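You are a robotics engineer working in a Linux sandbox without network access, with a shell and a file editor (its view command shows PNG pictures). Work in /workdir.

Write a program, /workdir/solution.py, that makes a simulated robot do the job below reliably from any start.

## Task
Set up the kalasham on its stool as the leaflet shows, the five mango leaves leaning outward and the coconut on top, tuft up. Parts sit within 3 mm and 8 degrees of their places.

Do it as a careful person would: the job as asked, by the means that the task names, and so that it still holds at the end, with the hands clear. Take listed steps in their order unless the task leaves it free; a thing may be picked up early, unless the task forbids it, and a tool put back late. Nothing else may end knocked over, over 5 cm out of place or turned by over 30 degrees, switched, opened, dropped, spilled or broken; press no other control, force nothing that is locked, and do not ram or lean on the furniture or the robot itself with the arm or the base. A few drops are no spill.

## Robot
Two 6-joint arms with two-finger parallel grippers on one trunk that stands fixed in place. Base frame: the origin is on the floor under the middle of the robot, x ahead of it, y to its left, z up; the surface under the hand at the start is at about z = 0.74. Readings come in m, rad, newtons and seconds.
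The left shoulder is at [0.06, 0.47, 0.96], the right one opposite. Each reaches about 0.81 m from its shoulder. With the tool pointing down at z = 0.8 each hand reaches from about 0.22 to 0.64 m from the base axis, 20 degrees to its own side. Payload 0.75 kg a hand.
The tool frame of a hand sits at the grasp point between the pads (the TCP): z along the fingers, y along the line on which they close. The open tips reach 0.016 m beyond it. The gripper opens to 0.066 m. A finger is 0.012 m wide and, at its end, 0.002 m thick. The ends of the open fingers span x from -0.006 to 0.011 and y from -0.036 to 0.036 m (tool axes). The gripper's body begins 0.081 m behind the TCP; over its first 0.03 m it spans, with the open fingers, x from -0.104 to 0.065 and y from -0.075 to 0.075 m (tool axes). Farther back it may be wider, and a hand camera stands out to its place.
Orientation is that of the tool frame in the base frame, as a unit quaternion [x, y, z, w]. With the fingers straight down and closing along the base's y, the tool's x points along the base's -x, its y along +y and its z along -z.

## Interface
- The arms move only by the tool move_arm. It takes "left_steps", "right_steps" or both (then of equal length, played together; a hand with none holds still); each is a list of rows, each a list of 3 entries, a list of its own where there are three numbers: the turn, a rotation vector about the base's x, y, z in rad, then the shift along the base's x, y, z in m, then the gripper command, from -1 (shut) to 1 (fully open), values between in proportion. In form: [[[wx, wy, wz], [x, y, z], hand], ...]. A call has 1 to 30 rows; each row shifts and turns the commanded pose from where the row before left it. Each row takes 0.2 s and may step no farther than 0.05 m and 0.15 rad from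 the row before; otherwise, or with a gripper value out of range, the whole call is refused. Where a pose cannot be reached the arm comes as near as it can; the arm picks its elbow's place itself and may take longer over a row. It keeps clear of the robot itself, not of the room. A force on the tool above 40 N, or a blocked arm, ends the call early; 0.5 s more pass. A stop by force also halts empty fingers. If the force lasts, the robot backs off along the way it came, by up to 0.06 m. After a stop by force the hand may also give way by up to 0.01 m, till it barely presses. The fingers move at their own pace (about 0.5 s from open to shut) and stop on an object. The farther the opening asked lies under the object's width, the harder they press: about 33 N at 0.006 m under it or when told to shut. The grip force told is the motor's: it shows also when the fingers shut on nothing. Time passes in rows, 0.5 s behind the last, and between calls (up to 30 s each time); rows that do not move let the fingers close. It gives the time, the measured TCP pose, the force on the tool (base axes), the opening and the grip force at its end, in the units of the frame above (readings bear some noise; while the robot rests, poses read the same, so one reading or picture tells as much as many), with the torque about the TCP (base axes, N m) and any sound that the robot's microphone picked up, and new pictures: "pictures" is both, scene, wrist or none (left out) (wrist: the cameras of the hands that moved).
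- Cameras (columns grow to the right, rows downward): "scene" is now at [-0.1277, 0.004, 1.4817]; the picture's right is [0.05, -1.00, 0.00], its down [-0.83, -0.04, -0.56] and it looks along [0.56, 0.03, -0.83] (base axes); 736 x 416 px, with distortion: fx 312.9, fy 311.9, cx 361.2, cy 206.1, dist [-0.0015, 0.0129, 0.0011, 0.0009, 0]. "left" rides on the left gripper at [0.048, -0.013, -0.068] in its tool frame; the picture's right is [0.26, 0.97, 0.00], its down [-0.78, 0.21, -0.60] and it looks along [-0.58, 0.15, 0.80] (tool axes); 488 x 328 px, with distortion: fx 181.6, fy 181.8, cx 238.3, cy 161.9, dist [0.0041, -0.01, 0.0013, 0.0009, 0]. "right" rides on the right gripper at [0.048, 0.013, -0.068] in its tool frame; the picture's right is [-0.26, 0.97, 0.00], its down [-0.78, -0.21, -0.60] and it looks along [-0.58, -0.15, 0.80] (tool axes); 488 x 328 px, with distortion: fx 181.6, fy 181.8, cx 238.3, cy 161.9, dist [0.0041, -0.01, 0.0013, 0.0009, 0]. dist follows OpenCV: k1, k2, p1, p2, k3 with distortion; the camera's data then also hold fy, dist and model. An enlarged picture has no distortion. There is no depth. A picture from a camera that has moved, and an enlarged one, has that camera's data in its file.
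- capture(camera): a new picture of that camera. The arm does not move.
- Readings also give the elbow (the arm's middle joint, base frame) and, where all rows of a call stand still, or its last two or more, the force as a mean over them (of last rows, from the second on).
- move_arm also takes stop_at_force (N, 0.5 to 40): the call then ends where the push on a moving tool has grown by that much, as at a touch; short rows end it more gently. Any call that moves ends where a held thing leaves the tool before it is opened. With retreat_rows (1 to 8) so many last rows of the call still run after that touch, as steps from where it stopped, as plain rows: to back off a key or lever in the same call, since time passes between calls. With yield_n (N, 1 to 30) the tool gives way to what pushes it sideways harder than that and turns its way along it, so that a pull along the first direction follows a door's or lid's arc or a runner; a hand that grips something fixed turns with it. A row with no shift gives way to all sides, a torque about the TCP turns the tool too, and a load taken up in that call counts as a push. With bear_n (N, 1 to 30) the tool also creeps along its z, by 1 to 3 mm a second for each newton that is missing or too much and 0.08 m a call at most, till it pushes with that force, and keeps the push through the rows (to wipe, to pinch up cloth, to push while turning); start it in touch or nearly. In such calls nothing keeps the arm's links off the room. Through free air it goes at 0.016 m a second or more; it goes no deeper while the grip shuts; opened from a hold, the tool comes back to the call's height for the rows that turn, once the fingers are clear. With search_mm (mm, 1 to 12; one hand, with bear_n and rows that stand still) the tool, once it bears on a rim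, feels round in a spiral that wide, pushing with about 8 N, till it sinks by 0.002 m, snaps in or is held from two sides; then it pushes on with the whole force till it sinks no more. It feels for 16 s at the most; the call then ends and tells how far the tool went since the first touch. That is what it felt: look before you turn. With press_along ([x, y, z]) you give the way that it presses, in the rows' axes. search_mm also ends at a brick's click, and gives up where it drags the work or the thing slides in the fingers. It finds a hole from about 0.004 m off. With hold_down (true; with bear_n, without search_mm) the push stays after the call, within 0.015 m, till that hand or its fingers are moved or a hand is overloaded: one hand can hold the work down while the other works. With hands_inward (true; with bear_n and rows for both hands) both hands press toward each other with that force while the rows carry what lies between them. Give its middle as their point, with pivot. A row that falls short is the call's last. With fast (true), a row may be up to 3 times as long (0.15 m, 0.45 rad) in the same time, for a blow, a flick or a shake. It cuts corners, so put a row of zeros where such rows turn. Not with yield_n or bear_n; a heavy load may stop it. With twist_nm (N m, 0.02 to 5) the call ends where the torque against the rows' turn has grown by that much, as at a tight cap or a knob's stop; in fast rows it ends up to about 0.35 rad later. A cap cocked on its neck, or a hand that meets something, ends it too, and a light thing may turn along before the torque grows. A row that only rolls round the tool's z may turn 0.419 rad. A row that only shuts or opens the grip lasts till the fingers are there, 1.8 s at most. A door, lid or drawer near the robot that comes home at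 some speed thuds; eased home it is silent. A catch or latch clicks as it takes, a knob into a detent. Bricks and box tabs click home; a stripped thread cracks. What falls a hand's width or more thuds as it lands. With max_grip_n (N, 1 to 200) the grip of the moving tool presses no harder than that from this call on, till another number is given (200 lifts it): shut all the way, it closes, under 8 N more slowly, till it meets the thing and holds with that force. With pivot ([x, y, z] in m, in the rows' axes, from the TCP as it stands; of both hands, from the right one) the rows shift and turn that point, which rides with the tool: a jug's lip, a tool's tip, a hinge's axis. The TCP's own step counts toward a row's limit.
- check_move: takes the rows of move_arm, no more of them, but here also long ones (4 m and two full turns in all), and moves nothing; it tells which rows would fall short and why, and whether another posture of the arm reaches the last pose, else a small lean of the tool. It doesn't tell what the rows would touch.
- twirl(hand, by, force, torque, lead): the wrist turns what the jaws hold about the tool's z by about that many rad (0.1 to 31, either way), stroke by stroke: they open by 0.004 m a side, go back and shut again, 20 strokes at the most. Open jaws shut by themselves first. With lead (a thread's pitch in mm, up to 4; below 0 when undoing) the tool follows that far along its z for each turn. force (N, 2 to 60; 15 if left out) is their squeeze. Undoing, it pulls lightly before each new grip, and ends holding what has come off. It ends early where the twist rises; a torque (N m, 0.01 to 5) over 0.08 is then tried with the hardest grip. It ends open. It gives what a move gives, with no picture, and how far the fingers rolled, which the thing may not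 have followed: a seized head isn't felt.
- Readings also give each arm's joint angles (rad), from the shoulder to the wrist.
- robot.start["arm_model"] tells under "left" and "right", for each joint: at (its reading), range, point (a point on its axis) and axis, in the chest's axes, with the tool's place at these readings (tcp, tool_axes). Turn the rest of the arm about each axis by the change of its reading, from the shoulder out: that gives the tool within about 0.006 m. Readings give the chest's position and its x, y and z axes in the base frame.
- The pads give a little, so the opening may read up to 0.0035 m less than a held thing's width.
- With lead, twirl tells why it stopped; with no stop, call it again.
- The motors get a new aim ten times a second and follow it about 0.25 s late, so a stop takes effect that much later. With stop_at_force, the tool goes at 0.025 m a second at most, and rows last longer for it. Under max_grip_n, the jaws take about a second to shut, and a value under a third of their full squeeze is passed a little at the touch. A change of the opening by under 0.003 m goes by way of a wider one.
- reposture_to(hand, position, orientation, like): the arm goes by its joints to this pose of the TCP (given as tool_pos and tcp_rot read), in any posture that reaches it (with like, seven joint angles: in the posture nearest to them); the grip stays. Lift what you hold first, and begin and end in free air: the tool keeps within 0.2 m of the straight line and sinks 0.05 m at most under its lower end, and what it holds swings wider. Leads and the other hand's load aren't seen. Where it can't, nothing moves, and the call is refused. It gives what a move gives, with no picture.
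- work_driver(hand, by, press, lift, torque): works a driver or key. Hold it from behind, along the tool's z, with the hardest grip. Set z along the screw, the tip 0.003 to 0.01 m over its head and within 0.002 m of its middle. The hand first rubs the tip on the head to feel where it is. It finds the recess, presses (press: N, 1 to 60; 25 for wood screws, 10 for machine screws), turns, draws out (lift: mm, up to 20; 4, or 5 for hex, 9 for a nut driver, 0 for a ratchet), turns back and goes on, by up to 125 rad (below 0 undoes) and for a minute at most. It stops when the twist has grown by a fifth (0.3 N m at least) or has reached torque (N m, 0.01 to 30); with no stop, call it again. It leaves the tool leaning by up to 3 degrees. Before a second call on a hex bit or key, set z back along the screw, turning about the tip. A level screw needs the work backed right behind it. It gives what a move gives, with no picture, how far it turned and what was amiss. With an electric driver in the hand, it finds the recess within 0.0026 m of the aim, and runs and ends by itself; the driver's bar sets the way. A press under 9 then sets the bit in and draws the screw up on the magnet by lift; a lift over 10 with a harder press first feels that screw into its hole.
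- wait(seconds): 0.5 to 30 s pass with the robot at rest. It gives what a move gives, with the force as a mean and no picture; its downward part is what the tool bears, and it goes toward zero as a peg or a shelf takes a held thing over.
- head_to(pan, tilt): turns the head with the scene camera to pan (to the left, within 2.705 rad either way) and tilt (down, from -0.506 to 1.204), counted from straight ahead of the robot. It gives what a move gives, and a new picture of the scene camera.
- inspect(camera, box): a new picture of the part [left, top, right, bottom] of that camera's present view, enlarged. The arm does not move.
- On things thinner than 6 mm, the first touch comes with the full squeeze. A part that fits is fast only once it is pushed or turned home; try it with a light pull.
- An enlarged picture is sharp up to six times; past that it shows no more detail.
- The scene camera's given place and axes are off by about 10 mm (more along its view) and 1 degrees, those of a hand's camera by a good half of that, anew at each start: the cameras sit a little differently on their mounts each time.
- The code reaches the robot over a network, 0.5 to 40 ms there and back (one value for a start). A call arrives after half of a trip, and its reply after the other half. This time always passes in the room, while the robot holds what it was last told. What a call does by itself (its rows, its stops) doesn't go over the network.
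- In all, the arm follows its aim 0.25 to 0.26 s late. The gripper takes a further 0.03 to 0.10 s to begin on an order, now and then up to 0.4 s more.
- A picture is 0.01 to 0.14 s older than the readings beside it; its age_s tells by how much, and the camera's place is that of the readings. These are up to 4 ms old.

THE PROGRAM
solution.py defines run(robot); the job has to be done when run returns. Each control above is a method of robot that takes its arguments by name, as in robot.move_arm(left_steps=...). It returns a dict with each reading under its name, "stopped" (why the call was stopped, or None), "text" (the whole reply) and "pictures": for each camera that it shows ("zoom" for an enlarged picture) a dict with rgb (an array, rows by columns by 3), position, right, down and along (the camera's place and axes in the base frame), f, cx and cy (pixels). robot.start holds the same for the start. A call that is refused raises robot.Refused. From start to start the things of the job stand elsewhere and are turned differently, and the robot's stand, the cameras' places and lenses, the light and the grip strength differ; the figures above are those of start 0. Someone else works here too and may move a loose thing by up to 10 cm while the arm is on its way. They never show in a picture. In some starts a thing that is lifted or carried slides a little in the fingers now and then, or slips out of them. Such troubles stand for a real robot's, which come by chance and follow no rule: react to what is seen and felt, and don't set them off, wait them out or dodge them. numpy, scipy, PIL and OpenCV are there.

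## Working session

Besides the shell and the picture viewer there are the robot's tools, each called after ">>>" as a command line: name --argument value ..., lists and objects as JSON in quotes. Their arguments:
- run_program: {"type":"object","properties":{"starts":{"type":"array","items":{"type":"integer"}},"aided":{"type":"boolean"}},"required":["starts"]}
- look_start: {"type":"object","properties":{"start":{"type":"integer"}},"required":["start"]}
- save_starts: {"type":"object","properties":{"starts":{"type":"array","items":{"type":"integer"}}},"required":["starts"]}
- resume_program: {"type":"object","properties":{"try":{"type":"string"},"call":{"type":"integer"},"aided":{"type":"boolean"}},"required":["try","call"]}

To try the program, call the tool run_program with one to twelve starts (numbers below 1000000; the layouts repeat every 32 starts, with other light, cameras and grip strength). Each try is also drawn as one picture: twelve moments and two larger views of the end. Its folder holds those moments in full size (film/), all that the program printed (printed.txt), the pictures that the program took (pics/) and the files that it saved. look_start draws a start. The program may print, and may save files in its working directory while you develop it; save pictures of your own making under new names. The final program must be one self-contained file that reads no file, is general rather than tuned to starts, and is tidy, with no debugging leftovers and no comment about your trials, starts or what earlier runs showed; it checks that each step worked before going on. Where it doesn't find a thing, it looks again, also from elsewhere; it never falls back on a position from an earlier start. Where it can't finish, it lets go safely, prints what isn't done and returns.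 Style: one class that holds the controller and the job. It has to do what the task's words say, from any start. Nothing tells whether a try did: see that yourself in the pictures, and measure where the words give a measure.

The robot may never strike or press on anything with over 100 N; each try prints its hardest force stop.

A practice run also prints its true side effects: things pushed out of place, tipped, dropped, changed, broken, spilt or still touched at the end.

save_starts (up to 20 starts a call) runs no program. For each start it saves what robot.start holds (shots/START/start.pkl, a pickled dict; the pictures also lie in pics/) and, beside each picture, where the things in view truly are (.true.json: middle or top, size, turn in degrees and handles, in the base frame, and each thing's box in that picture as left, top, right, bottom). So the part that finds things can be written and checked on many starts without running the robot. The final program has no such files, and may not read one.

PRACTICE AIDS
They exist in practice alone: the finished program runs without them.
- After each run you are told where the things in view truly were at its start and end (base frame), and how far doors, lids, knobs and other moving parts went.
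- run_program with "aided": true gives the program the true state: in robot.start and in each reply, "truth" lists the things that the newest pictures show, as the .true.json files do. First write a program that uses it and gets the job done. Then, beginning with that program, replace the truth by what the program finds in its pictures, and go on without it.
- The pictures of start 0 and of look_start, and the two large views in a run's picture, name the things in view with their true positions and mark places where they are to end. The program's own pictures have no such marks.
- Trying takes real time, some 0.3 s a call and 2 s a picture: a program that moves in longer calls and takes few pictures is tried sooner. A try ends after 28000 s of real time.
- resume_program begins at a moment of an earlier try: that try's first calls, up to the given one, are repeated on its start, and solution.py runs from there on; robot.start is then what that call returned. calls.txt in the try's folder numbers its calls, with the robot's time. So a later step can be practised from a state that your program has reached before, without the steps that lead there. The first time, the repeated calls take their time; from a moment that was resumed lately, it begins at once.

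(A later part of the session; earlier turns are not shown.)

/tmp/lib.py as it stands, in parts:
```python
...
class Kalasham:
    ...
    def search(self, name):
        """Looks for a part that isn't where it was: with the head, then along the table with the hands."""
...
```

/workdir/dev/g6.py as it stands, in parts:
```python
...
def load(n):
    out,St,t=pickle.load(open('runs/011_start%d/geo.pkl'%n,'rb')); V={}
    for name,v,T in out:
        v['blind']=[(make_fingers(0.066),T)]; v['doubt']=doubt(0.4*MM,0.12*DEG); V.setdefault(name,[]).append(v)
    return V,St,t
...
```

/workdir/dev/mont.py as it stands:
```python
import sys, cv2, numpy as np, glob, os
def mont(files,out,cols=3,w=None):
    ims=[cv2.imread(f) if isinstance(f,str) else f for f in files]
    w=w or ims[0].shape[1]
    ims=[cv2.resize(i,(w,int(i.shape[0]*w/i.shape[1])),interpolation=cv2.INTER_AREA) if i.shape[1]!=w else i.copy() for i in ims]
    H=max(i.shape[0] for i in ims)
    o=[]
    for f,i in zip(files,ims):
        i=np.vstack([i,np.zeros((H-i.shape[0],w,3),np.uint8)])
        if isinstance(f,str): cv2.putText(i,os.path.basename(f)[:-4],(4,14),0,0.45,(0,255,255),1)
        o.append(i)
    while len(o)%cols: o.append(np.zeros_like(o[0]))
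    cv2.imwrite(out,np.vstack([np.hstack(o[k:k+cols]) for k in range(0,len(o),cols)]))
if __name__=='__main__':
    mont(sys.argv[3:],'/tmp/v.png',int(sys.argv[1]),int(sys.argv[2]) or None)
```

View /tmp/v.png

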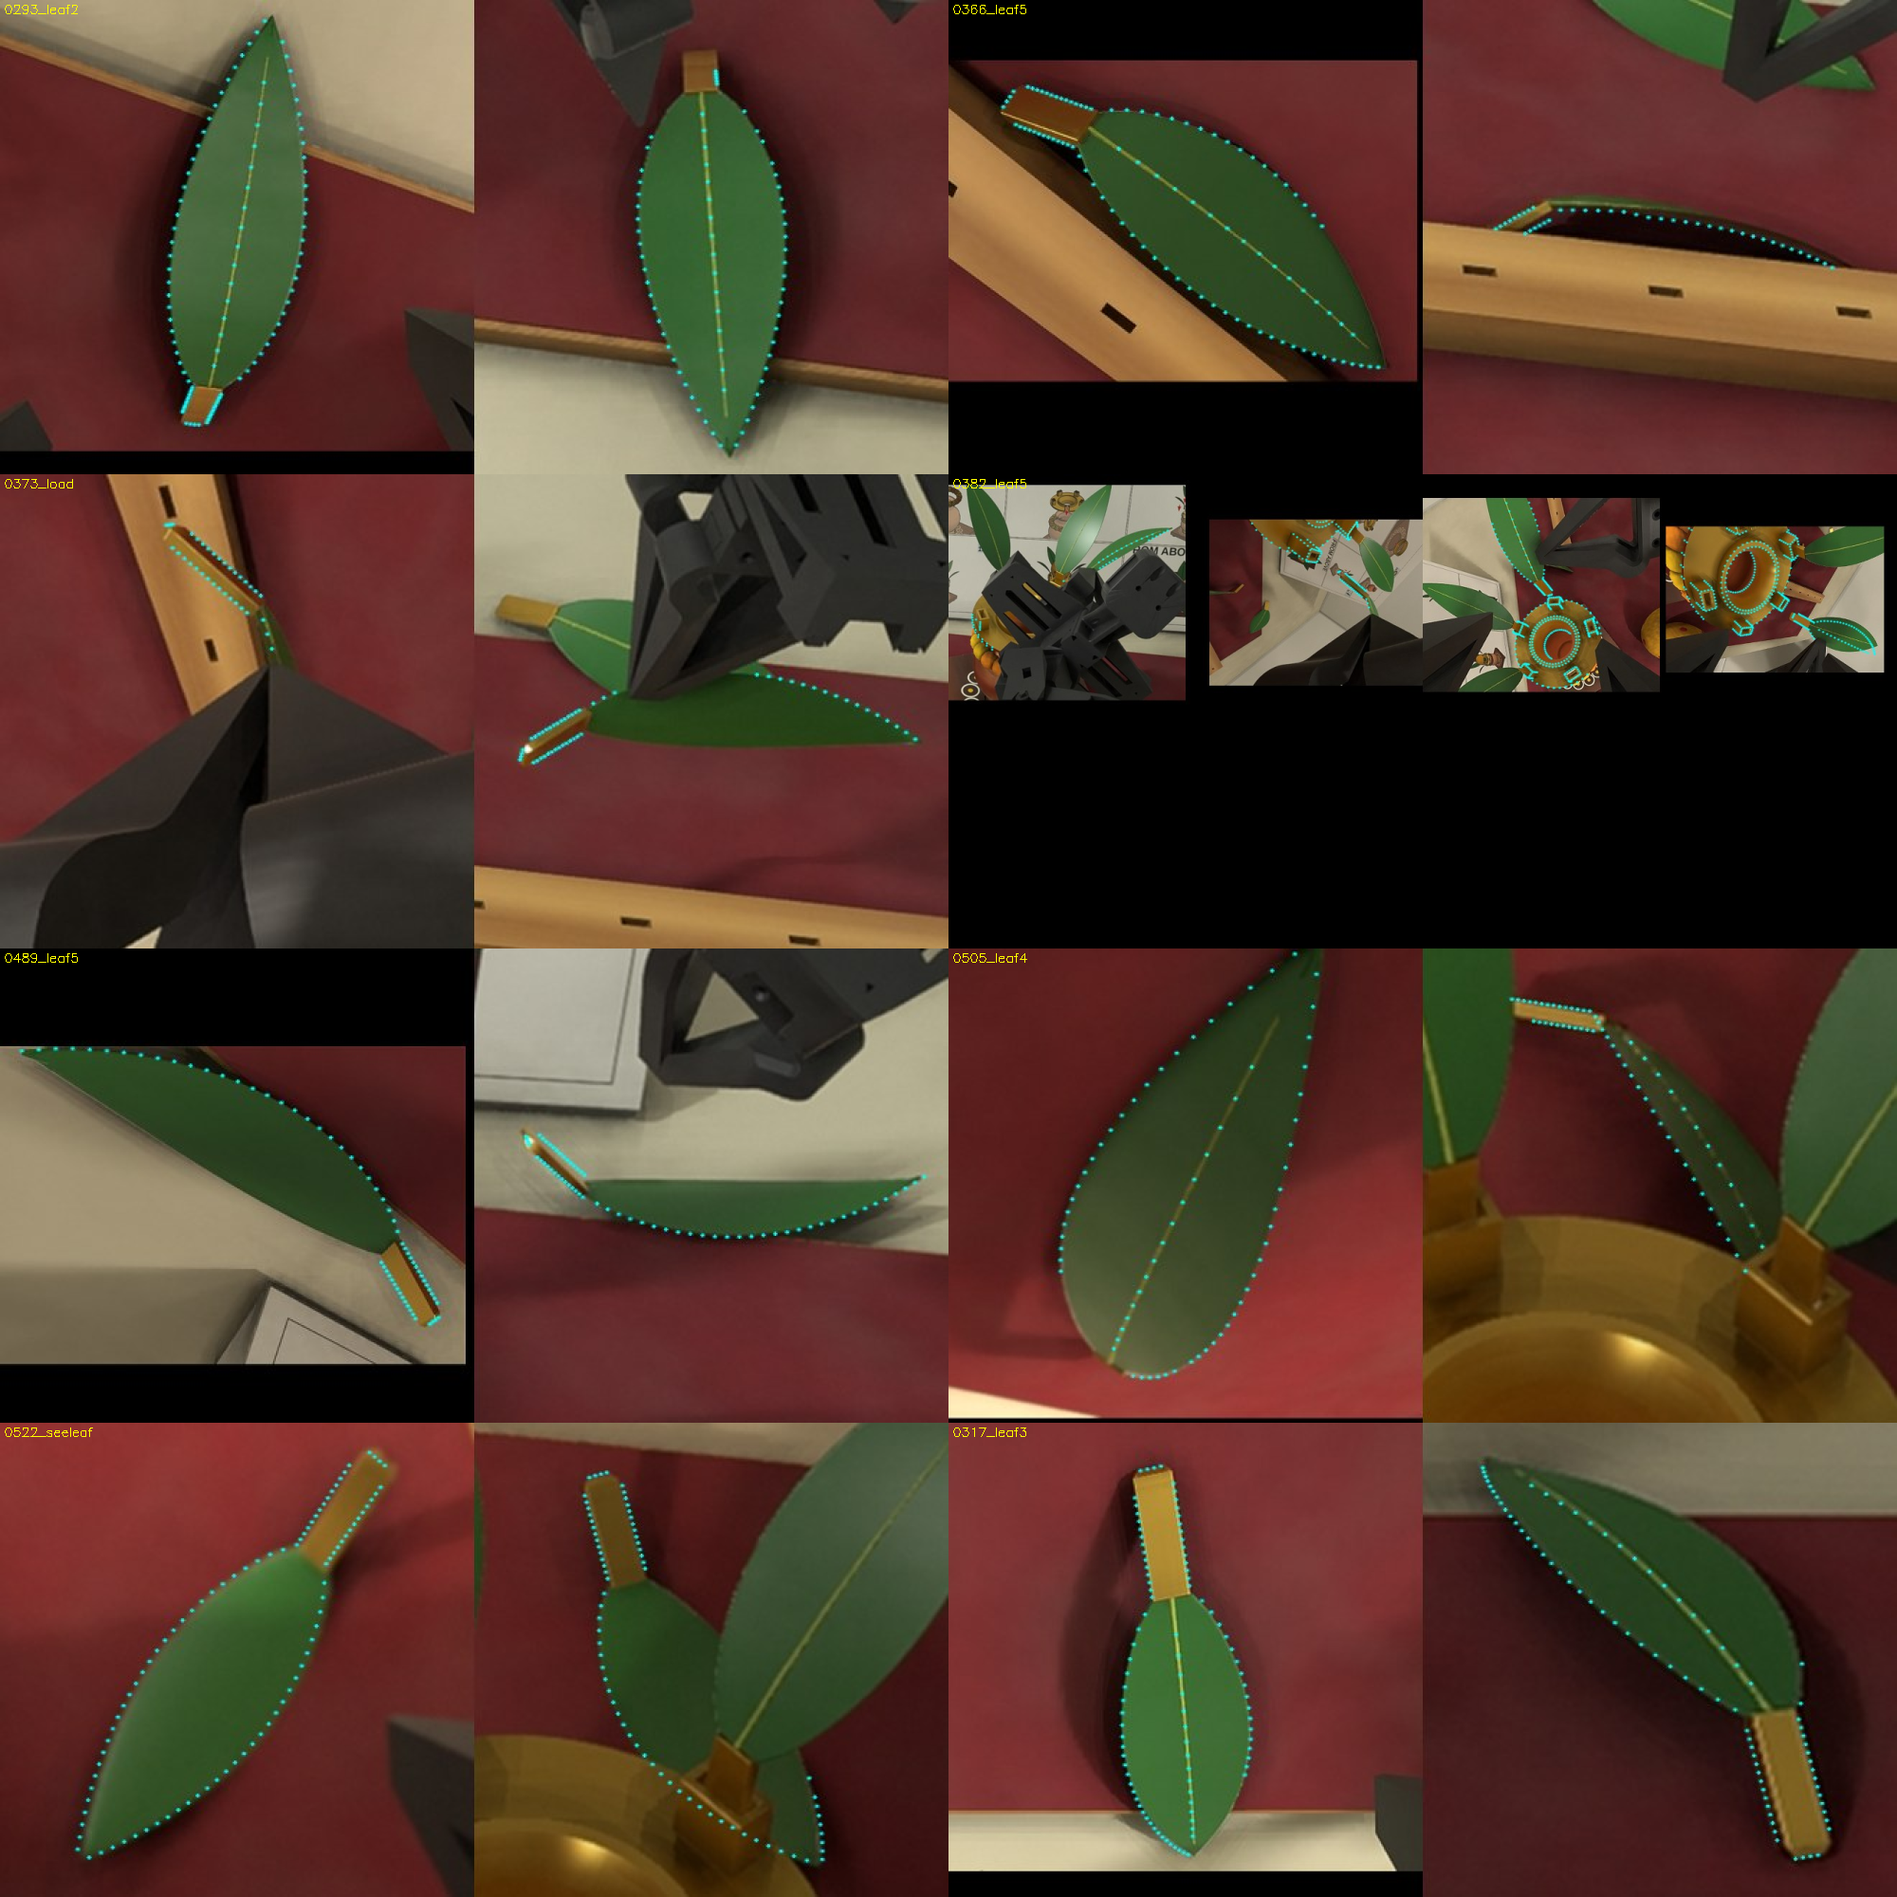

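```bash
cd /workdir && cat > /tmp/lg.py <<'E'
import glob,re,collections
rows=[]
for f in sorted(glob.glob('/workdir/runs/0[12]*_start*/log.txt')):
    run=f.split('/')[3]
    if int(run[:3])<16: continue
    L=open(f).read().split('\n'); cur=None
    for i,l in enumerate(L):
        m=re.search(r'approach (\w+) (leaf\d) w(\d+) tip \[(.*?)\] cost (\S+)',l)
        if m: cur=dict(run=run,call=l.split()[0],w=int(m[3]),tip=[float(x) for x in m[4].split()],cost=float(m[5]),ps='pass' in L[i-1] or 'pass' in L[i-2]); continue
        if cur is None: continue
        m=re.search(r'grip \w+ miss \[(.*?)\] -> \[(.*?)\] w (\S+) F (\S+) lean (\d+)',l)
        if m and 'got' not in cur: cur.update(got=float(m[3]),lean=int(m[5])); rows.append(cur); cur['end']=''; continue
        if 'got' in cur:
            m=re.search(r'load leaf\d (\S+) .*shift \[(.*?)\] turn \[(.*?)\] w (\S+)',l)
            if m and 'shift' not in cur: cur.update(shift=[round(float(x)) for x in m[2].split()],turn=[round(float(x)) for x in m[3].split()],w2=float(m[4]))
            if 'SEATED' in l or 'SETBACK' in l or ' pass ' in l or 'put down' in l: cur['end']=' '.join(l.split()[2:])[:44]; cur=None
        elif 'SETBACK' in l: cur=None
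print(len(rows))
for kind,sel in (('rim',lambda r:r['w']>20 or r['got']>20),('stem',lambda r:2<r['w']<20 and r['got']<20),('face',lambda r:r['w']<=2 and r['got']<20)):
    R=[r for r in rows if sel(r)]; print('==',kind,len(R))
    if kind=='rim':
        c=collections.defaultdict(list)
        for r in R: c[r['cost'] if r['w']>20 else -1].append('%.0f%s'%(r['got'],'' if r['end'].startswith(('SEATED','pass')) or r['got']<20 else '!'))
        for k in sorted(c): print(k,' '.join(c[k]))
    else:
        print('ok:',' '.join('%.1f'%r['got'] for r in R if r['end'].startswith(('SEATED','pass'))))
        for r in R:
            if not r['end'].startswith(('SEATED','pass')): print(r['run'],r['call'],r['tip'],r['cost'],'pass' if r['ps'] else '','got',r['got'],r.get('w2'),r.get('shift'),r.get('turn'),r['end'])
E
python3 /tmp/lg.py; cat src/m_core.py | sed -n 1,179p
```

```text
131
== rim 33
1.0 30 32 31 31 32 32 32 33 32 32 31 31 32 32 31
1.2 32 32 32 32 32 32
1.4 2 32 2
1.6 32 2 2 2 5
2.9 2 2
7.8 32
8.2 32!
== stem 2
ok: 7.2 7.1
== face 96
ok: 1.5 1.7 1.5 1.6 1.5 1.4 2.7 1.5 1.8 1.6 1.8 1.8 1.6 1.6 1.7 2.7 1.8 2.3 1.5 1.3 2.1 1.2 1.4 1.7 1.9 2.3 1.5 1.7 1.8 2.0 2.1 1.6 1.7 1.4 1.8 2.0 1.7 1.4 1.2 0.9 0.9 1.6 2.1 1.7 2.0 1.9 1.8 1.8 1.1 0.9 1.9 1.9 1.4 1.6 2.2 1.3 2.1 1.3 2.0 1.3 1.9 2.2 1.3 1.9 1.5 1.5 1.8 1.7 1.1 1.1 1.9 2.6 2.1
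016_start32 186 [17.0, 5.0, 49.0] 0.5  got 2.7 None None None SETBACK Setback: the right arm stopped: stop
016_start34 260 [20.0, 4.0, 53.0] 1.1 pass got 0.8 0.9 [0, 0, 0] [-4, 49, -4] SETBACK Setback: the leaf was not passed on 
016_start34 443 [37.0, -0.0, 70.0] 0.6 pass got 1.9 1.9 [-1, 0, -1] [-2, 1, 0] SETBACK Setback: the leaf does not go into i
016_start39 386 [30.0, 0.0, 63.0] 1.8  got 2.1 2.1 [0, 0, 0] [0, -1, -3] SETBACK Setback: the leaf is not in the hand
016_start39 474 [28.0, -5.0, 61.0] 0.4  got 2.5 2.6 [0, 0, -1] [2, 1, 0] SETBACK Setback: the leaf and the collar can
016_start39 533 [27.0, 4.0, 60.0] 0.4  got 2.2 2.4 [0, 0, 0] [-1, -2, 0] SETBACK Setback: the leaf and the collar can
016_start39 578 [8.0, -6.0, 37.0] 0.1  got 0.0 0.0 [-2, 0, -4] [7, 25, 2] SETBACK Setback: the leaf is not in the hand
016_start44 209 [8.0, 6.0, 37.0] 0.1  got 1.9 1.9 [0, 0, 0] [0, 0, 1] SETBACK Setback: the leaf is not in the hand
016_start44 231 [8.0, 6.0, 37.0] 0.1  got 1.6 1.6 [0, 0, 0] [-1, -1, 1] SETBACK Setback: the leaf is not in the hand
016_start44 253 [8.0, 6.0, 37.0] 0.1  got 1.6 1.6 [0, 0, 0] [0, -1, 1] SETBACK Setback: the leaf is not in the hand
016_start44 277 [8.0, 6.0, 37.0] 0.1  got 1.5 1.5 [1, 0, 0] [2, 94, 1] SETBACK Setback: the leaf is not in the hand
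016_start44 301 [8.0, 6.0, 37.0] 0.4  got 1.5 1.5 [0, 0, 0] [0, -35, 4] SETBACK Setback: the leaf is not in the hand
016_start44 323 [8.0, 6.0, 37.0] 0.1  got 1.5 1.4 [0, 0, 0] [2, -1, -1] SETBACK Setback: the leaf is not in the hand
018_start32 244 [6.0, 4.0, 35.0] 2.5  got 2.2 None None None SETBACK Setback: the leaf is stuck in its sl
018_start32 266 [7.0, 5.0, 36.0] 3.4  got 2.8 None None None SETBACK Setback: the leaf is stuck in its sl
018_start32 288 [6.0, 4.0, 35.0] 4.0  got 2.0 None None None SETBACK Setback: the leaf is stuck in its sl
018_start32 422 [8.0, 6.0, 37.0] 4.8  got 4.3 None None None SETBACK Setback: the leaf is stuck in its sl
018_start32 451 [7.0, 5.0, 36.0] 2.5  got 1.6 None None None SETBACK Setback: the leaf is stuck in its sl
018_start32 469 [7.0, -5.0, 36.0] 2.5  got 1.8 None None None SETBACK Setback: the leaf is stuck in its sl
018_start44 357 [30.0, -6.0, 63.0] 0.7  got 2.4 2.4 [1, 0, 0] [-1, 1, 2] SETBACK Setback: the leaf and the collar can
019_start61 54 [6.0, 4.0, 35.0] 2.2  got 1.7 1.6 [0, 1, 1] [-1, 1, 3] put down right
022_start108 214 [8.0, 6.0, 37.0] 0.3  got 1.5 1.5 [0, 0, 0] [2, -19, 0] NOT SEATED leaf2
028_start148 363 [19.0, 6.0, 51.0] 3.3  got 0.4 0.4 [0, 0, 1] [-2, -9, 1] SETBACK Setback: the right arm stopped: stop
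# ---------------------------------------------------------------- the controller and the job

class Setback(Exception):
    """A step didn't work out; the job looks again and goes on from what it sees."""


class Kalasham:
    """Builds the kalasham: it looks, plans, moves, and checks each step in its pictures."""

    patience = 30

    def __init__(self, robot):
        self.robot, self.reply = robot, robot.start
        self.random = np.random.default_rng(1)
        self.lens = {name: robot.start['pictures'][name] for name in ('scene',) + HANDS}
        self.mount = {hand: inverse(self.read_frame(hand)) @ camera_frame(self.lens[hand]) for hand in HANDS}
        self.nominal = {hand: make_arm(hand, self.mount[hand]) for hand in HANDS}
        self.arm = dict(self.nominal)
        self.head = camera_frame(self.lens['scene'])
        self.opening = {hand: WIDEST for hand in HANDS}
        self.held = {hand: None for hand in HANDS}
        self.wanted, self.drag, self.aim = {}, {}, {}
        for hand in HANDS:
            self.start_over(hand)
        self.shapes = make_shapes()
        self.grasps = {kind: make_grasps(kind, self.shapes[kind]) for kind in SEATS}
        self.at = dict(trunk=np.eye(4))
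        self.white, self.astray = {}, dict(stool=np.zeros(3))
        self.done, self.tried, self.placings = [], [], dict.fromkeys(PARTS, 0)
        self.relays, self.crowds = {}, {}
        self.ready = False

    # ------------------------------------------------------------ readings and motion

    def read_frame(self, hand):
        return frame(Rotation.from_quat(self.reply[hand + '_tcp_rot']).as_matrix(), self.reply[hand + '_tool_pos'])

    def posture(self, hand, read=None):
        """The motor angles, from the tool's frame as it is read, which is finer than the joint readings."""
        joints = np.delete(self.reply[hand + '_joint angles'], 2) * np.where([1, 0, 0, 1, 0, 1], -SIDE[hand], 1)
        if abs(joints[4]) < 0.1:
            return joints
        read = self.read_frame(hand) if read is None else read
        return joints + wrap(postures(self.nominal[hand], read, np.sign(joints[4])) - joints)

    def tool(self, hand):
        """Where the tool really is."""
        return linkage(self.arm[hand], self.posture(hand))[0]

    def width(self, hand):
        return self.reply[hand + '_grip_width']

    def reach(self, hand, T):
        """The posture for a tool frame."""
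        q = postures(self.arm[hand], T)
        if np.min(slack(q)) < -0.05:
            raise Setback(f'the {hand} hand cannot reach there')
        return q

    def asked(self, hand, q):
        """The frame to ask for, so that the soft joints come to a posture."""
        arm = self.nominal[hand]
        return linkage(arm, q + FRICTION * self.drag[hand] + SAG * levers(arm, q, -0.1 * UP))[0]

    def start_over(self, hand):
        """Takes the arm's present posture for the one that it was sent to."""
        self.wanted[hand], self.drag[hand] = self.posture(hand), np.zeros(6)
        self.learn(hand, 0)

    def learn(self, hand, share):
        """Allows for a share of the last miss in the moves that follow."""
        self.aim[hand] = self.asked(hand, self.wanted[hand] + share * (self.posture(hand) - self.wanted[hand]))

    def play(self, hand, way, still=0, **options):
        """Sends postures as rows, one each, and then rows that stand still."""
        grip = float(np.clip(2 * self.opening[hand] / WIDEST - 1, -1, 1))
        rows = []
        for q in way:
            self.drag[hand] = np.clip(self.drag[hand] + (q - self.wanted[hand]) / 0.004, -1, 1)
            last, T = self.aim[hand], self.asked(hand, q)
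            self.wanted[hand], self.aim[hand] = q, T
            turn, shift = rotvec(T[:3, :3] @ last[:3, :3].T), (T - last)[:3, 3]
            count = int(max(length(turn) / 0.148, length(shift) / 0.049)) + 1
            rows += [[(turn / count).tolist(), (shift / count).tolist(), grip]] * count
        rows += [[[0, 0, 0], [0, 0, 0], grip]] * still
        for first in range(0, len(rows), 30):
            try:
                self.reply = self.robot.move_arm(**{hand + '_steps': rows[first:first + 30]}, **options)
            except self.robot.Refused as refusal:
                self.start_over(hand)
                raise Setback(f'a move of the {hand} arm was refused') from refusal
            if self.reply['stopped'] or 'out of reach' in self.reply['text']:
                self.start_over(hand)
                if self.width(hand) < EMPTY:
                    self.held[hand] = None
                raise Setback(f'the {hand} arm stopped: {self.reply["stopped"] or "out of reach"}')

    def paced(self, hand, corners, pace=1.0):
        """Postures a row apart along a way from the last one through the corners, eased at both ends."""
        corners = np.vstack([self.wanted[hand], corners])
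        fine = np.vstack([np.linspace(a, b, 24, endpoint=False) for a, b in zip(corners, corners[1:])] + [corners[-1]])
        T = linkage(self.nominal[hand], fine)[0]
        turn = length(rotvec(T[1:, :3, :3] @ np.swapaxes(T[:-1, :3, :3], 1, 2)))
        cost = np.max([length(np.diff(T[:, :3, 3], axis=0)) / 0.04, turn / 0.13,
                       np.abs(np.diff(fine, axis=0)).max(1) / 0.16], 0) / pace
        done = np.r_[0, np.cumsum(cost + 1e-9)]
        count = int(np.ceil(done[-1] + 0.7))
        shares = np.minimum(0.5 + 0.5 * np.minimum(np.arange(count), np.arange(count)[::-1]), 1)
        shares = shares if shares.sum() >= done[-1] else np.r_[shares[:1], 1, shares[1:]]
        at = np.cumsum(shares) / shares.sum() * done[-1]
        return np.column_stack([np.interp(at, done, column) for column in fine.T])

    def move(self, hand, corners, pace=1.0, still=0):
        self.play(hand, self.paced(hand, corners, pace), still)

    def glide(self, hand, *frames, pace=0.15, still=1):
        """Moves the tool slowly and straight through frames near by."""
        self.move(hand, self.reach(hand, np.array(frames)), pace, still)

    def miss(self, hand, goal, point):
        """How far a point that rides with the tool is from where a tool frame would have it."""
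        return carry(self.tool(hand), point) - carry(goal, point)

    def settle(self, hand, goal, onward, point=FINGERTIP, limit=0.8 * MM):
        """Brings the tool exactly to a frame, each joint running up the way that it will go on."""
        q, line = self.reach(hand, goal), unit((onward - goal)[:3, 3])
        run_up = np.where(self.reach(hand, onward) > q, -RUN_UP, RUN_UP)
        sideways = self.across(hand, q, q + run_up, point, line)
        run_up = run_up * np.clip(6 * MM / sideways, 0.6, 1)
        for attempt in range(6):
            way = list(self.paced(hand, q + run_up, 0.4))
            self.play(hand, way + [q + run_up * share for share in (1, 0.65, 0.3, 0)], still=2)
            off = self.miss(hand, goal, point)
            if length(off - 0.6 * line * (off @ line)) < limit * (1 + attempt / 8):
                break
            self.learn(hand, 1 if attempt == 0 else 0.6)

    def across(self, hand, a, b, point, line):
        return length(np.cross(np.diff(carry(linkage(self.arm[hand], [a, b])[0], point), axis=0)[0], line))

    def grip(self, hand, opening):
        self.opening[hand] = min(opening, WIDEST)
        self.play(hand, [], still=5)

    # ------------------------------------------------------------ looking

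    def eye(self, camera):
        """A view without a picture: what the camera would show now."""
        blind = [part for hand in HANDS for part in self.limbs(hand)[:1 if hand == camera else None]]
        view = dict(lens_view(self.lens[camera], self.head), camera=camera, blind=blind,
                    doubt=VIEW_DOUBT[camera != 'scene'])
        if camera != 'scene':
            view.update(q=self.posture(camera), T=self.tool(camera) @ self.arm[camera]['mount'])
        return view

    def look(self, camera, points=None, box=None):
        """An enlarged picture that holds the points, as a view from where the camera really is."""
        eye = self.eye(camera)
        size = np.array(eye['rgb'].shape[1::-1])
        if points is not None:
            uv = np.clip(project(eye, points), 0, size)
            half = np.clip(((uv.max(0) - uv.min(0)) / 2 / size).max(), 1 / 12, 0.5) * size
            middle = np.clip((uv.max(0) + uv.min(0)) / 2, half, size - half)
            box = np.r_[middle - half, middle + half]
        box = [int(round(x)) for x in ((0, 0, *size) if box is None else box)]
        picture = self.robot.inspect(camera=camera, box=box)['pictures']['zoom']
        return dict(eye, **lens_view(picture, eye['T']), white=self.white.get(camera))

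    def overview(self):
        """The whole work area through the head's camera, put together from enlarged pictures."""
        size = np.array(self.lens['scene']['rgb'].shape[1::-1])
        uv = np.clip(project(self.eye('scene'), WORK_AREA), 0, size)
        tile = size // 4
        counts = np.ceil((uv.max(0) - uv.min(0)) / (tile - 4)).astype(int)
        low = np.minimum(uv.min(0), size - tile)
        high = np.maximum(uv.max(0) - tile, low)
        corners = np.column_stack(combinations(*[np.linspace(*span) for span in zip(low, high, counts)])).astype(int)
        return dict(mosaic([self.look('scene', box=np.r_[corner, corner + tile]) for corner in corners]), doubt=doubt(0, 0))
```

```bash
cd /workdir && cat > /tmp/off.py <<'E'
import glob,pickle,re,numpy as np
np.set_printoptions(precision=1,suppress=True,linewidth=200)
A=[]
for f in sorted(glob.glob('/workdir/runs/0[12]*_start*/log.pkl')):
    run=f.split('/')[3]
    if int(run[:3])<18: continue
    txt=open(f.replace('log.pkl','log.txt')).read()
    if 'SEATED collar' not in txt: continue
    last={}
    with open(f,'rb') as h:
        try:
            while True:
                n,kw,r=pickle.load(h)
                for t in r.get('truth') or []: last[t['name']]=t
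        except EOFError: pass
    g=lambda s:[t for n,t in last.items() if s in n]
    if not g('stool'): continue
    st=np.array(g('stool')[0]['centre']); row=[]; s=run+' '
    for k,n in (('pot ring','ring'),('kalasham pot','pot'),('marigold','marigold'),('collar','collar'),('coconut','coconut')):
        d=(np.array(g(k)[0]['centre'])-st)[:2]*1000 if g(k) else np.full(2,np.nan)
        if np.abs(d).max()>10: d=np.full(2,np.nan)
        m=re.findall(r'SEATED %s \[(.*?)\]'%n,txt); e=np.array(m[-1].split(),float) if m else np.full(2,np.nan)
        hand=re.findall(r'place (\w)\w+ %s'%n,txt)
        row.append(np.r_[d,e]); s+=' | %s %2.0f %2.0f (%4.1f %4.1f) t%s'%((hand or '-')[-1],*d,*e,g(k)[0]['tilt'] if g(k) else '')
    A.append(row); print(s)
A=np.array(A); print('true mean',np.nanmean(A[...,:2],0).ravel()); print('seen mean',np.nanmean(A[...,2:],0).ravel()); print('diff sd',np.nanstd(A[...,:2]-A[...,2:],0).ravel())
print(last['kalasham stool'])
E
python3 /tmp/off.py
```

```text
018_start32  | r -1 -1 ( nan  nan) t0 | l -2  0 ( nan  nan) t0 | l -2  0 ( nan  nan) t0 | r -2 -1 ( nan  nan) t0 | - nan nan ( nan  nan) t0
018_start37  | r -1  0 ( nan  nan) t0 | l  0  0 ( nan  nan) t0 | l -2 -1 ( nan  nan) t3 | r nan nan ( nan  nan) t39 | l nan nan ( nan  nan) t96
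018_start39  | l -1  0 ( nan  nan) t0 | l -2  0 ( nan  nan) t0 | l -2  0 ( nan  nan) t1 | r -3 -1 ( nan  nan) t0 | l -3  0 ( nan  nan) t1
018_start44  | r  0  0 ( nan  nan) t0 | l -2  0 ( nan  nan) t0 | l -2 -1 ( nan  nan) t0 | r nan nan ( nan  nan) t0 | - nan nan ( nan  nan) t0
022_start101  | r  0  0 (-0.1 -0.9) t0 | l -1 -1 (-1.0  0.7) t0 | l  0 -2 ( nan  nan) t3 | r  0 -1 (-0.3  0.8) t0 | - nan nan ( nan  nan) t0
022_start102  | l  0 -1 (-0.2 -0.7) t0 | l  0 -2 (-1.8  0.0) t0 | l  2 -2 ( nan  nan) t2 | r -1 -1 (-1.2  0.3) t0 | l -1 -2 (-0.8  0.5) t1
022_start108  | r  0 -1 ( 0.5 -0.7) t0 | l -1 -1 (-1.2  0.6) t0 | l -1 -1 ( nan  nan) t0 | r -2 -2 (-1.2  0.3) t0 | - nan nan ( nan  nan) t0
022_start96  | r  0 -1 (-0.2 -1.2) t0 | l  0 -2 (-1.9  0.1) t0 | l  0 -2 ( nan  nan) t0 | r  0 -4 (-1.6 -1.0) t0 | l  0 -3 (-1.9 -0.4) t1
022_start98  | l -1  0 ( 0.1  0.3) t0 | r -2 -1 (-0.1  0.6) t0 | r -2 -1 ( nan  nan) t1 | r -2 -1 (-0.9  0.6) t0 | l -2 -1 (-1.5  0.4) t0
028_start136  | r  0  0 ( 0.6 -0.1) t0 | l -1 -1 (-0.6 -1.0) t0 | l -1 -1 (-1.0 -0.4) t1 | r  0 -3 (-1.0 -1.0) t0 | l -1 -2 (-2.1 -0.9) t2
028_start139  | r  0 -1 (-0.3 -0.6) t0 | l  0 -2 (-0.2 -1.3) t0 | r -1 -2 (-1.2 -1.5) t1 | r  0 -2 ( 0.2 -0.6) t0 | - nan nan ( nan  nan) t0
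028_start140  | r  0 -1 (-0.0 -0.9) t0 | l -1 -2 (-0.7 -1.4) t0 | l -1 -1 (-0.8 -0.7) t1 | r -2 -3 (-0.3 -0.5) t0 | l -3 -2 (-1.0 -0.2) t2
028_start148  | l  1 -2 ( 0.0 -0.1) t0 | l  0 -2 (-0.3 -0.7) t0 | l  0 -1 (-0.5  0.5) t1 | r  0 -2 ( 0.3 -0.1) t0 | - nan nan ( nan  nan) t0
028_start153  | l  0 -1 (-0.6  0.6) t0 | l  0 -1 (-1.2  0.3) t0 | l  0 -1 (-4.0 -1.1) t1 | r -1 -3 (-1.6 -0.1) t0 | - nan nan ( nan  nan) t109
028_start158  | r  0 -1 (-0.6 -0.3) t0 | l  0 -2 ( 0.9 -0.8) t0 | l -1 -2 (-0.2 -1.2) t1 | r  0 -2 ( 0.7 -1.8) t0 | l  0 -3 ( 0.9 -2.7) t3
true mean [-0.2 -0.7 -0.8 -1.1 -0.9 -1.2 -1.  -2.  -1.4 -1.9]
seen mean [-0.1 -0.4 -0.7 -0.3 -1.3 -0.7 -0.6 -0.3 -1.1 -0.6]
diff sd [0.6 0.8 1.1 0.6 1.6 0.5 0.9 0.8 1.3 0.8]
{'name': 'kalasham stool', 'centre': [0.585, -0.02, 0.764], 'size': [0.144, 0.144, 0.03], 'yaw': -88.0, 'tilt': 0, 'foot_top_z': [0.749, 0.779]}
```

```bash
cd /workdir && for r in 028_start136 028_start140 028_start158 028_start148 022_start96 022_start102 022_start98; do echo "== $r"; for p in ring pot collar coconut; do echo -n "$p: "; grep -E "misfit $p" runs/$r/log.txt | tail -5 | sed -E 's/^ *([0-9]+) +[0-9]+s +misfit [a-z]+ /\1/; s/  */ /g' | tr '\n' '|'; echo; done; done; cat > /tmp/tr.py <<'E'
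import pickle,sys,numpy as np
for run in sys.argv[1:]:
    last={}; i=0; print(run,end=': ')
    with open(f'/workdir/runs/{run}/log.pkl','rb') as h:
        try:
            while True:
                n,kw,r=pickle.load(h)
                for t in r.get('truth') or []:
                    k=t['name'].split()[-1] if 'ring' not in t['name'] else t['name'].split()[0]
                    c=tuple((np.array(t['centre'])*1000).round().astype(int))
                    if k in('stool','pot','collar','brass') and c!=last.get(k) and (k=='stool' or c[2]=={'pot':835,'collar':885,'brass':783}[k]): print(i,k,*c[:2],end=' | ')
                    last[k]=c
                i+=1
        except EOFError: print()
E
python3 /tmp/tr.py 028_start136 028_start140 028_start158 028_start148 028_start153 022_start96 022_start102
```

```text
== 028_start136
ring: 78[-0. -0.8 0. ] 0.4°|83[ 0.6 -0.1 -2.2] 2.4°|
pot: 120[-0.8 -0.8 0.1] 0.2°|125[-0.6 -0.9 -0.1] 0.2°|411[-1.2 -1. -0.1] 0.0°|491[ 0.6 -1.4 -2. ] 0.0°|
collar: 198[-0.3 -0. -0.6] 0.2°|203[-0.3 0. -0.6] 0.3°|411[-0. -1.2 0.1] 1.1°|491[-1.2 -0.9 1.6] 1.2°|
coconut: 476[0.6 0.2 1.2] 0.7°|481[0.4 1. 1.3] 1.5°|491[1.4 0.4 0.5] 1.5°|
== 028_start140
ring: 96[-0.2 -0.9 1.2] 0.7°|101[-0. -0.9 -0.1] 0.2°|
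pot: 156[ 1.5 -4.1 6.9] 1.1°|169[-0.9 -0.7 0.5] 0.1°|174[-0.9 -1.3 -0.4] 0.2°|552[ 0.2 -1.2 -1.4] 0.0°|619[-0.8 -1.5 0.1] 0.0°|
collar: 245[-0.4 -0.6 0.6] 0.3°|259[ 0.2 1.3 -0.3] 0.1°|264[ 0.4 0.9 -0.6] 0.4°|552[-1.2 -0.2 0.3] 0.8°|619[-0.9 -0.3 -0.4] 1.2°|
coconut: 605[0.7 0.5 0.9] 0.6°|610[1.3 0.7 0.4] 1.6°|619[1.2 0.2 1.2] 1.9°|
== 028_start158
ring: 87[-0.8 -0.5 0.8] 1.8°|92[-0.6 -0.3 -0. ] 0.3°|
pot: 137[ 0.8 -0.7 0.1] 0.2°|311[ 0.3 -1.9 -0.9] 0.1°|333[-0.3 -1.7 -0.1] 0.0°|560[ 0.5 -2. -1.1] 0.0°|611[-0.4 -1.8 -0.1] 0.0°|
collar: 246[-0.1 -0.9 -0.3] 0.4°|311[-1.5 -1. 0.9] 0.7°|333[-1.1 -0.9 0.3] 0.7°|560[-0.9 0. 0.7] 0.7°|611[-1.1 0.2 0.3] 0.8°|
coconut: 597[-0.8 1.4 2.2] 0.5°|601[-0.2 0.5 0.6] 1.2°|611[-1.3 1.7 1.4] 3.1°|615[-0.8 1.4 1.7] 2.5°|
== 028_start148
ring: 101[ 0.3 -0.2 2.6] 0.3°|106[ 0. -0.1 -0. ] 0.3°|
pot: 306[-0.4 -0.5 -0.9] 0.0°|392[ 0.1 -0.8 -1.1] 0.0°|497[ 0.4 -0.7 -1.8] 0.0°|508[-1.2 -0.9 0. ] 0.0°|519[-0.1 -1. -1.2] 0.1°|
collar: 306[-0.4 -0.3 0.8] 1.0°|392[-1.4 -0.3 0.9] 0.5°|497[-0.4 -0.9 1. ] 1.1°|508[ 0.3 -0.8 0.2] 1.1°|519[-0.9 -1. 1.4] 1.1°|
coconut: 
== 022_start96
ring: 93[-0.2 -1.1 0.5] 0.6°|98[-0.2 -1.2 0.2] 0.6°|
pot: 168[-1.2 0.5 -0. ] 0.1°|173[-1.7 1.2 -0.7] 0.3°|578[ 0.7 -2.4 -1.4] 0.9°|601[-0.2 -2.1 -1.3] 1.1°|655[-0.4 -2.2 -1.1] 1.1°|
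collar: 578[-0.8 -2. 1.7] 1.2°|601[-2.4 -1.6 2.5] 1.0°|605[-0.4 -1.4 0.8] 1.4°|655[-2.5 -1.2 2.1] 1.3°|659[-0.5 -2. 0.2] 1.2°|
coconut: 640[-0.1 0.4 0.4] 0.2°|645[-0.3 0.6 0.7] 0.5°|655[-0.2 0.4 0.2] 0.9°|
== 022_start102
ring: 78[-0.7 0. 0.1] 0.5°|83[-0.2 -0.7 -0. ] 0.2°|104[-0.1 -0.6 -0.1] 0.0°|
pot: 188[-1.6 0.8 -1.1] 0.1°|464[ 0.4 -1.6 -0.9] 0.3°|488[ 0.1 -0.8 -0.9] 0.3°|558[ 1. -1.6 -1.7] 0.4°|606[ 0.8 -1.9 -0.8] 0.7°|
collar: 464[ 0.2 -1.2 0.4] 2.9°|488[ 0.6 -0.8 -0.3] 3.1°|558[ 0.2 -0.2 0.2] 3.9°|606[-0.2 -0.5 2.7] 3.9°|610[-0.8 -0.3 -0.1] 3.2°|
coconut: 593[-0.4 -0.6 1.4] 0.2°|597[0.3 0.2 1. ] 0.3°|606[-0.1 0.2 -1.1] 0.6°|
== 022_start98
ring: 106[-0.4 0.7 0.7] 1.2°|111[ 0.1 0.3 -1.1] 1.2°|126[-0. 0.6 -0.3] 0.2°|
pot: 162[-0.7 -0.1 0.1] 0.5°|167[-0.2 0.2 -0.7] 0.2°|361[-2.3 -0.6 -0.5] 1.4°|598[ 0.1 -1.1 -1.5] 1.0°|648[-0.9 0.4 0.7] 2.3°|
collar: 284[-0.8 0. -0.9] 0.5°|361[-1.4 -1.4 0. ] 1.1°|598[-1.5 -1.3 0.9] 2.6°|648[-3.2 0.6 -0.9] 2.1°|652[-1.5 0.4 -0.3] 1.0°|
coconut: 633[-0.5 0.2 0.8] 0.4°|638[-0.6 -0.2 0.9] 0.5°|648[-1.4 0.4 0.4] 1.1°|
028_start136: 0 stool 510 -78 | 79 brass 509 -79 | 117 brass 510 -79 | 121 pot 509 -80 | 137 stool 511 -78 | 137 brass 511 -79 | 137 pot 511 -80 | 199 collar 511 -81 | 230 collar 510 -81 | 283 pot 510 -80 | 318 collar 511 -81 | 393 collar 511 -82 | 477 stool 511 -79 | 
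028_start140: 0 stool 497 4 | 97 brass 497 3 | 170 pot 497 3 | 242 pot 496 2 | 246 pot 497 2 | 260 pot 497 2 | 260 collar 496 3 | 346 collar 495 2 | 397 pot 496 2 | 397 collar 495 1 | 457 collar 495 2 | 461 collar 495 1 | 533 collar 495 2 | 602 collar 495 1 | 
028_start158: 0 stool 585 -20 | 84 brass 584 -20 | 129 brass 585 -21 | 133 pot 586 -21 | 211 pot 585 -22 | 242 collar 584 -23 | 369 pot 584 -22 | 372 pot 585 -22 | 376 collar 585 -21 | 418 collar 586 -22 | 467 collar 585 -21 | 472 collar 585 -22 | 
028_start148: 0 stool 538 27 | 102 brass 538 27 | 143 brass 539 26 | 147 pot 538 26 | 239 collar 538 26 | 276 collar 537 26 | 280 collar 537 25 | 318 collar 537 26 | 343 collar 537 25 | 429 pot 538 25 | 429 collar 537 25 | 431 brass 539 25 | 472 collar 538 25 | 
028_start153: 0 stool 345 -5 | 73 brass 345 -4 | 142 brass 345 -5 | 152 brass 345 -6 | 173 pot 345 -5 | 247 pot 345 -5 | 306 collar 345 -6 | 341 pot 345 -6 | 341 collar 344 -7 | 486 collar 344 -8 | 
022_start96: 0 stool 497 -19 | 90 brass 497 -20 | 149 brass 496 -20 | 165 brass 497 -20 | 169 pot 496 -20 | 254 pot 496 -20 | 260 pot 496 -21 | 270 pot 497 -21 | 274 collar 498 -22 | 317 pot 497 -21 | 317 collar 498 -22 | 368 collar 497 -22 | 426 collar 497 -23 | 637 collar 497 -22 | 641 collar 497 -23 | 
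022_start102: 0 stool 389 -63 | 75 stool 389 -62 | 75 brass 388 -62 | 79 stool 388 -62 | 151 brass 388 -63 | 180 pot 388 -63 | 267 collar 388 -63 | 335 collar 387 -63 | 372 collar 388 -64 | 433 pot 388 -64 | 433 collar 387 -64 | 534 collar 387 -63 | 
```

```bash
cd /workdir && python3 - <<'E'
import glob,re,os
n=bad=0; out=[]
for f in sorted(glob.glob('/workdir/runs/0[12]*_start*/log.txt')):
    run=f.split('/')[3]
    if int(run[:3])<16: continue
    for l in open(f):
        m=re.match(r' *(\d+) +\d+s +see leaf (left|right) (.*)',l)
        if not m: continue
        n+=1
        F=re.findall(r"leaf\d (\S+) err\[(.*?)\] tilt (\d+)/(\d+)",m[3])
        b=[x for x in F if float(x[0])<.62 or max(abs(int(v)) for v in x[1].split())>6 or abs(int(x[2])-int(x[3]))>6]
        if b or not F:
            s=f'runs/{run}/snap/{int(m[1]):04d}_see.pkl'
            print(run,m[1],os.path.exists(s),len(F),[' '.join(' '.join(x).split()) for x in b]); bad+=1
print(n,bad)
E
du -sh runs; df -h /workdir | tail -1
```

```text
016_start44 209 True 2 ['0.81 -7 3 3 74 75']
016_start44 253 True 2 ['0.73 -8 6 6 75 75']
018_start37 671 True 0 []
020_start67 52 True 0 []
020_start75 53 True 2 ['0.43 -4 14 8 58 41']
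020_start75 57 True 3 ['0.47 -4 11 9 62 41', '0.52 -3 8 5 65 62']
020_start77 68 True 1 ['0.58 -1 -1 4 69 75']
020_start82 63 True 2 ['0.60 1 0 -2 65 66']
020_start83 50 True 2 ['0.48 -7 4 8 67 76']
020_start83 54 True 2 ['0.71 -7 -1 5 63 63']
022_start108 413 True 1 ['0.56 8 10 -32 68 161']
022_start108 424 True 1 ['0.52 8 9 -30 69 161']
022_start108 439 True 1 ['0.43 9 9 -32 71 161']
022_start108 451 True 1 ['0.47 9 11 -34 71 161']
022_start108 462 True 1 ['0.48 9 11 -33 72 161']
028_start139 281 True 4 ['0.44 -5 11 9 61 41', '0.52 -2 5 11 50 41']
028_start139 293 True 3 ['0.50 -2 4 11 48 41']
028_start139 330 True 2 ['0.48 -5 3 12 42 41']
028_start140 483 True 0 []
028_start140 487 True 0 []
028_start140 491 True 0 []
028_start140 495 True 0 []
028_start140 503 True 1 ['0.41 -3 1 0 75 73']
028_start148 360 True 2 ['0.42 -1 14 17 66 66']
028_start148 395 True 2 ['0.49 -4 4 6 131 129']
028_start148 486 True 1 ['0.54 -1 4 4 131 129']
028_start153 355 True 1 ['0.55 5 -1 -1 55 58']
028_start153 423 True 1 ['0.61 -1 1 5 82 85']
215 28
3.8G	runs
/dev/vda        252G  5.5G   76G   7% /
```

```bash
cd /workdir && cat src/a_math.py | sed -n 1,120p | grep -vE '^\s*$' | head -100; cat dev/tools.py | head -30; cat dev/ed.py
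```

```text
"""Sets up the kalasham on its stool: pot ring, pot, marigold ring, leaf collar, five leaves, coconut."""
from collections import namedtuple
from contextlib import suppress
from functools import cache
import cv2
import numpy as np
from scipy.interpolate import CubicSpline, PchipInterpolator
from scipy.ndimage import distance_transform_edt, gaussian_filter1d, label, maximum_filter1d
from scipy.optimize import least_squares
from scipy.spatial import ConvexHull, cKDTree
from scipy.spatial.transform import Rotation
MM = 0.001
DEG = np.pi / 180
EX, EY, UP = np.eye(3)
# ---------------------------------------------------------------- frames
def unit(v):
    v = np.asarray(v, float)
    return v / np.maximum(length(v), 1e-12)[..., None]
def length(v):
    return np.sqrt(np.einsum('...i,...i', v, v))
def limited(v, most):
    return v * min(most / (length(v) + 1e-12), 1)
def rot(v):
    return cv2.Rodrigues(np.asarray(v, float))[0]
def spin(axis, a):
    """Rotations about a coordinate axis."""
    i, j = (axis + 1) % 3, (axis + 2) % 3
    R = np.zeros(np.shape(a) + (3, 3))
    R[..., axis, axis] = 1
    R[..., i, i] = R[..., j, j] = np.cos(a)
    R[..., j, i], R[..., i, j] = np.sin(a), -np.sin(a)
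    return R
def rotvec(R):
    return Rotation.from_matrix(R).as_rotvec()
def angle(a, b):
    return np.arccos(np.clip((unit(a) * unit(b)).sum(-1), -1, 1))
def wrap(a, period=2 * np.pi):
    return (a + period / 2) % period - period / 2
def heading(a):
    return np.stack([np.cos(a), np.sin(a), 0 * a], -1)
def bearing(v):
    return np.arctan2(v[..., 1], v[..., 0])
def swing(a, b):
    """The shortest rotation that takes direction a to direction b."""
    return rot(unit(np.cross(a, b)) * angle(a, b))
def axes(z, y):
    """A rotation with the given z axis, its y axis as near to y as can be."""
    z = unit(z)
    x = unit(np.cross(y, z))
    return np.stack(np.broadcast_arrays(x, np.cross(z, x), z), -1)
def frame(R=np.eye(3), p=(0, 0, 0)):
    T = np.zeros(np.broadcast_shapes(np.shape(R)[:-2], np.shape(p)[:-1]) + (4, 4))
    T[..., :3, :3], T[..., :3, 3], T[..., 3, 3] = R, p, 1
    return T
def inverse(T):
    R = np.swapaxes(T[..., :3, :3], -1, -2)
    return frame(R, -(R @ T[..., :3, 3:])[..., 0])
def carry(T, P):
    """Points of a frame in its parent; several frames give several sets of points."""
    P = np.asarray(P, float)
    origin = T[..., :3, 3] if P.ndim == 1 else T[..., None, :3, 3]
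    return P @ np.swapaxes(T[..., :3, :3], -1, -2) + origin
def into(T, P):
    return carry(inverse(T), P)
def shifted(T, d):
    return frame(T[..., :3, :3], T[..., :3, 3] + d)
def turned(T, w, about):
    R = rot(w)
    return frame(R @ T[:3, :3], about + R @ (T[:3, 3] - about))
def combinations(*choices):
    """Every combination of the choices, as one flat array for each."""
    return [column.ravel() for column in np.meshgrid(*choices, indexing='ij')]
def gap(A, B):
    """Distance and angle between two frames."""
    return length(A[:3, 3] - B[:3, 3]), length(rotvec(A[:3, :3] @ B[:3, :3].T))
import pickle, time, glob, sys, os
_src=''.join(open(f).read() for f in sorted(glob.glob('/workdir/src/[a-y]_*.py'))); open('/tmp/lib.py','w').write(_src); exec(compile(_src,'/tmp/lib.py','exec'))
np.set_printoptions(precision=3, suppress=True, linewidth=170)
from mont import mont
def overlay(view,items,s=2,crop=None,pad=15):
    im=cv2.resize(np.ascontiguousarray(view['rgb'][...,::-1]),None,fx=s,fy=s,interpolation=cv2.INTER_CUBIC); al=[]
    for k,(shape,T) in enumerate(items):
        P,uv,n,kind=outline(view,shape,T,[it for j,it in enumerate(items) if j!=k]); al.append(uv)
        for p,nn,kk in zip(uv,n,kind):
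            q=(p+0.5)*s-0.5
            cv2.circle(im,tuple(int(x*16) for x in q),16,[(255,255,0),(255,0,255),(255,255,255)][min(kk,2)],-1,cv2.LINE_AA,4)
            if kk==1 and crop=='n': cv2.line(im,tuple(int(x) for x in q),tuple(int(x) for x in q+nn*6),(255,0,255))
    if crop and sum(len(a) for a in al):
        a=np.vstack(al); c=(a.min(0)+a.max(0))/2; h=(a.max(0)-a.min(0)).max()/2+pad
        im=cv2.getRectSubPix(im,(int(2*h*s),int(2*h*s)),tuple(map(float,c*s)))
    return im
def geo_views():
    V,X,tr=pickle.load(open('/workdir/dev/geo.pkl','rb'))
    return {k:dict(rgb=v['rgb'],T=frame(v['R'],v['C']),f=v['f'],c=v['c'],blind=[],doubt=doubt(0.5*MM,0.15*DEG)) for k,v in V.items()},tr
def shapefit(make,params,sig,T,views,rounds=5,spread=None):
    "params: dict name->value/tuple; sig: same keys -> sd"
    keys=list(params); sizes=[np.size(params[k]) for k in keys]
    x0=np.concatenate([np.ravel(params[k]) for k in keys]).astype(float); sg=np.concatenate([np.broadcast_to(np.ravel(sig[k]),n) for k,n in zip(keys,sizes)]).astype(float)
    def un(x): return {k:(tuple(v) if np.ndim(params[k]) else v[0]) for k,v in zip(keys,np.split(x,np.cumsum(sizes)[:-1]))}
    x=x0.copy(); spread=doubt(2*MM,2*DEG) if spread is None else spread
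    (r,),views=fit([(make(**un(x)),T,spread)],views); T=r['T']; ux=np.zeros(len(x)); up=np.zeros(6+6*len(views))
    for it in range(rounds):
        width=max(1.0,4-it*0.6); sh=make(**un(x)); alt=[make(**un(x+np.eye(len(x))[j]*0.02)) for j in range(len(x))]
        A=[];b=[];W=[]; c=carry(T,sh['middle'])
        for k,v in enumerate(views):
def sub(path,a,b):
    path='/workdir/src/'+path if '/' not in path else path
    s=open(path).read(); assert a in s,(path,a[:60]); open(path,'w').write(s.replace(a,b,1))
def between(path,a,b,new):
    path='/workdir/src/'+path if '/' not in path else path
    s=open(path).read(); i=s.index(a); j=s.index(b,i) if b else len(s); open(path,'w').write(s[:i]+new+s[j:])
```

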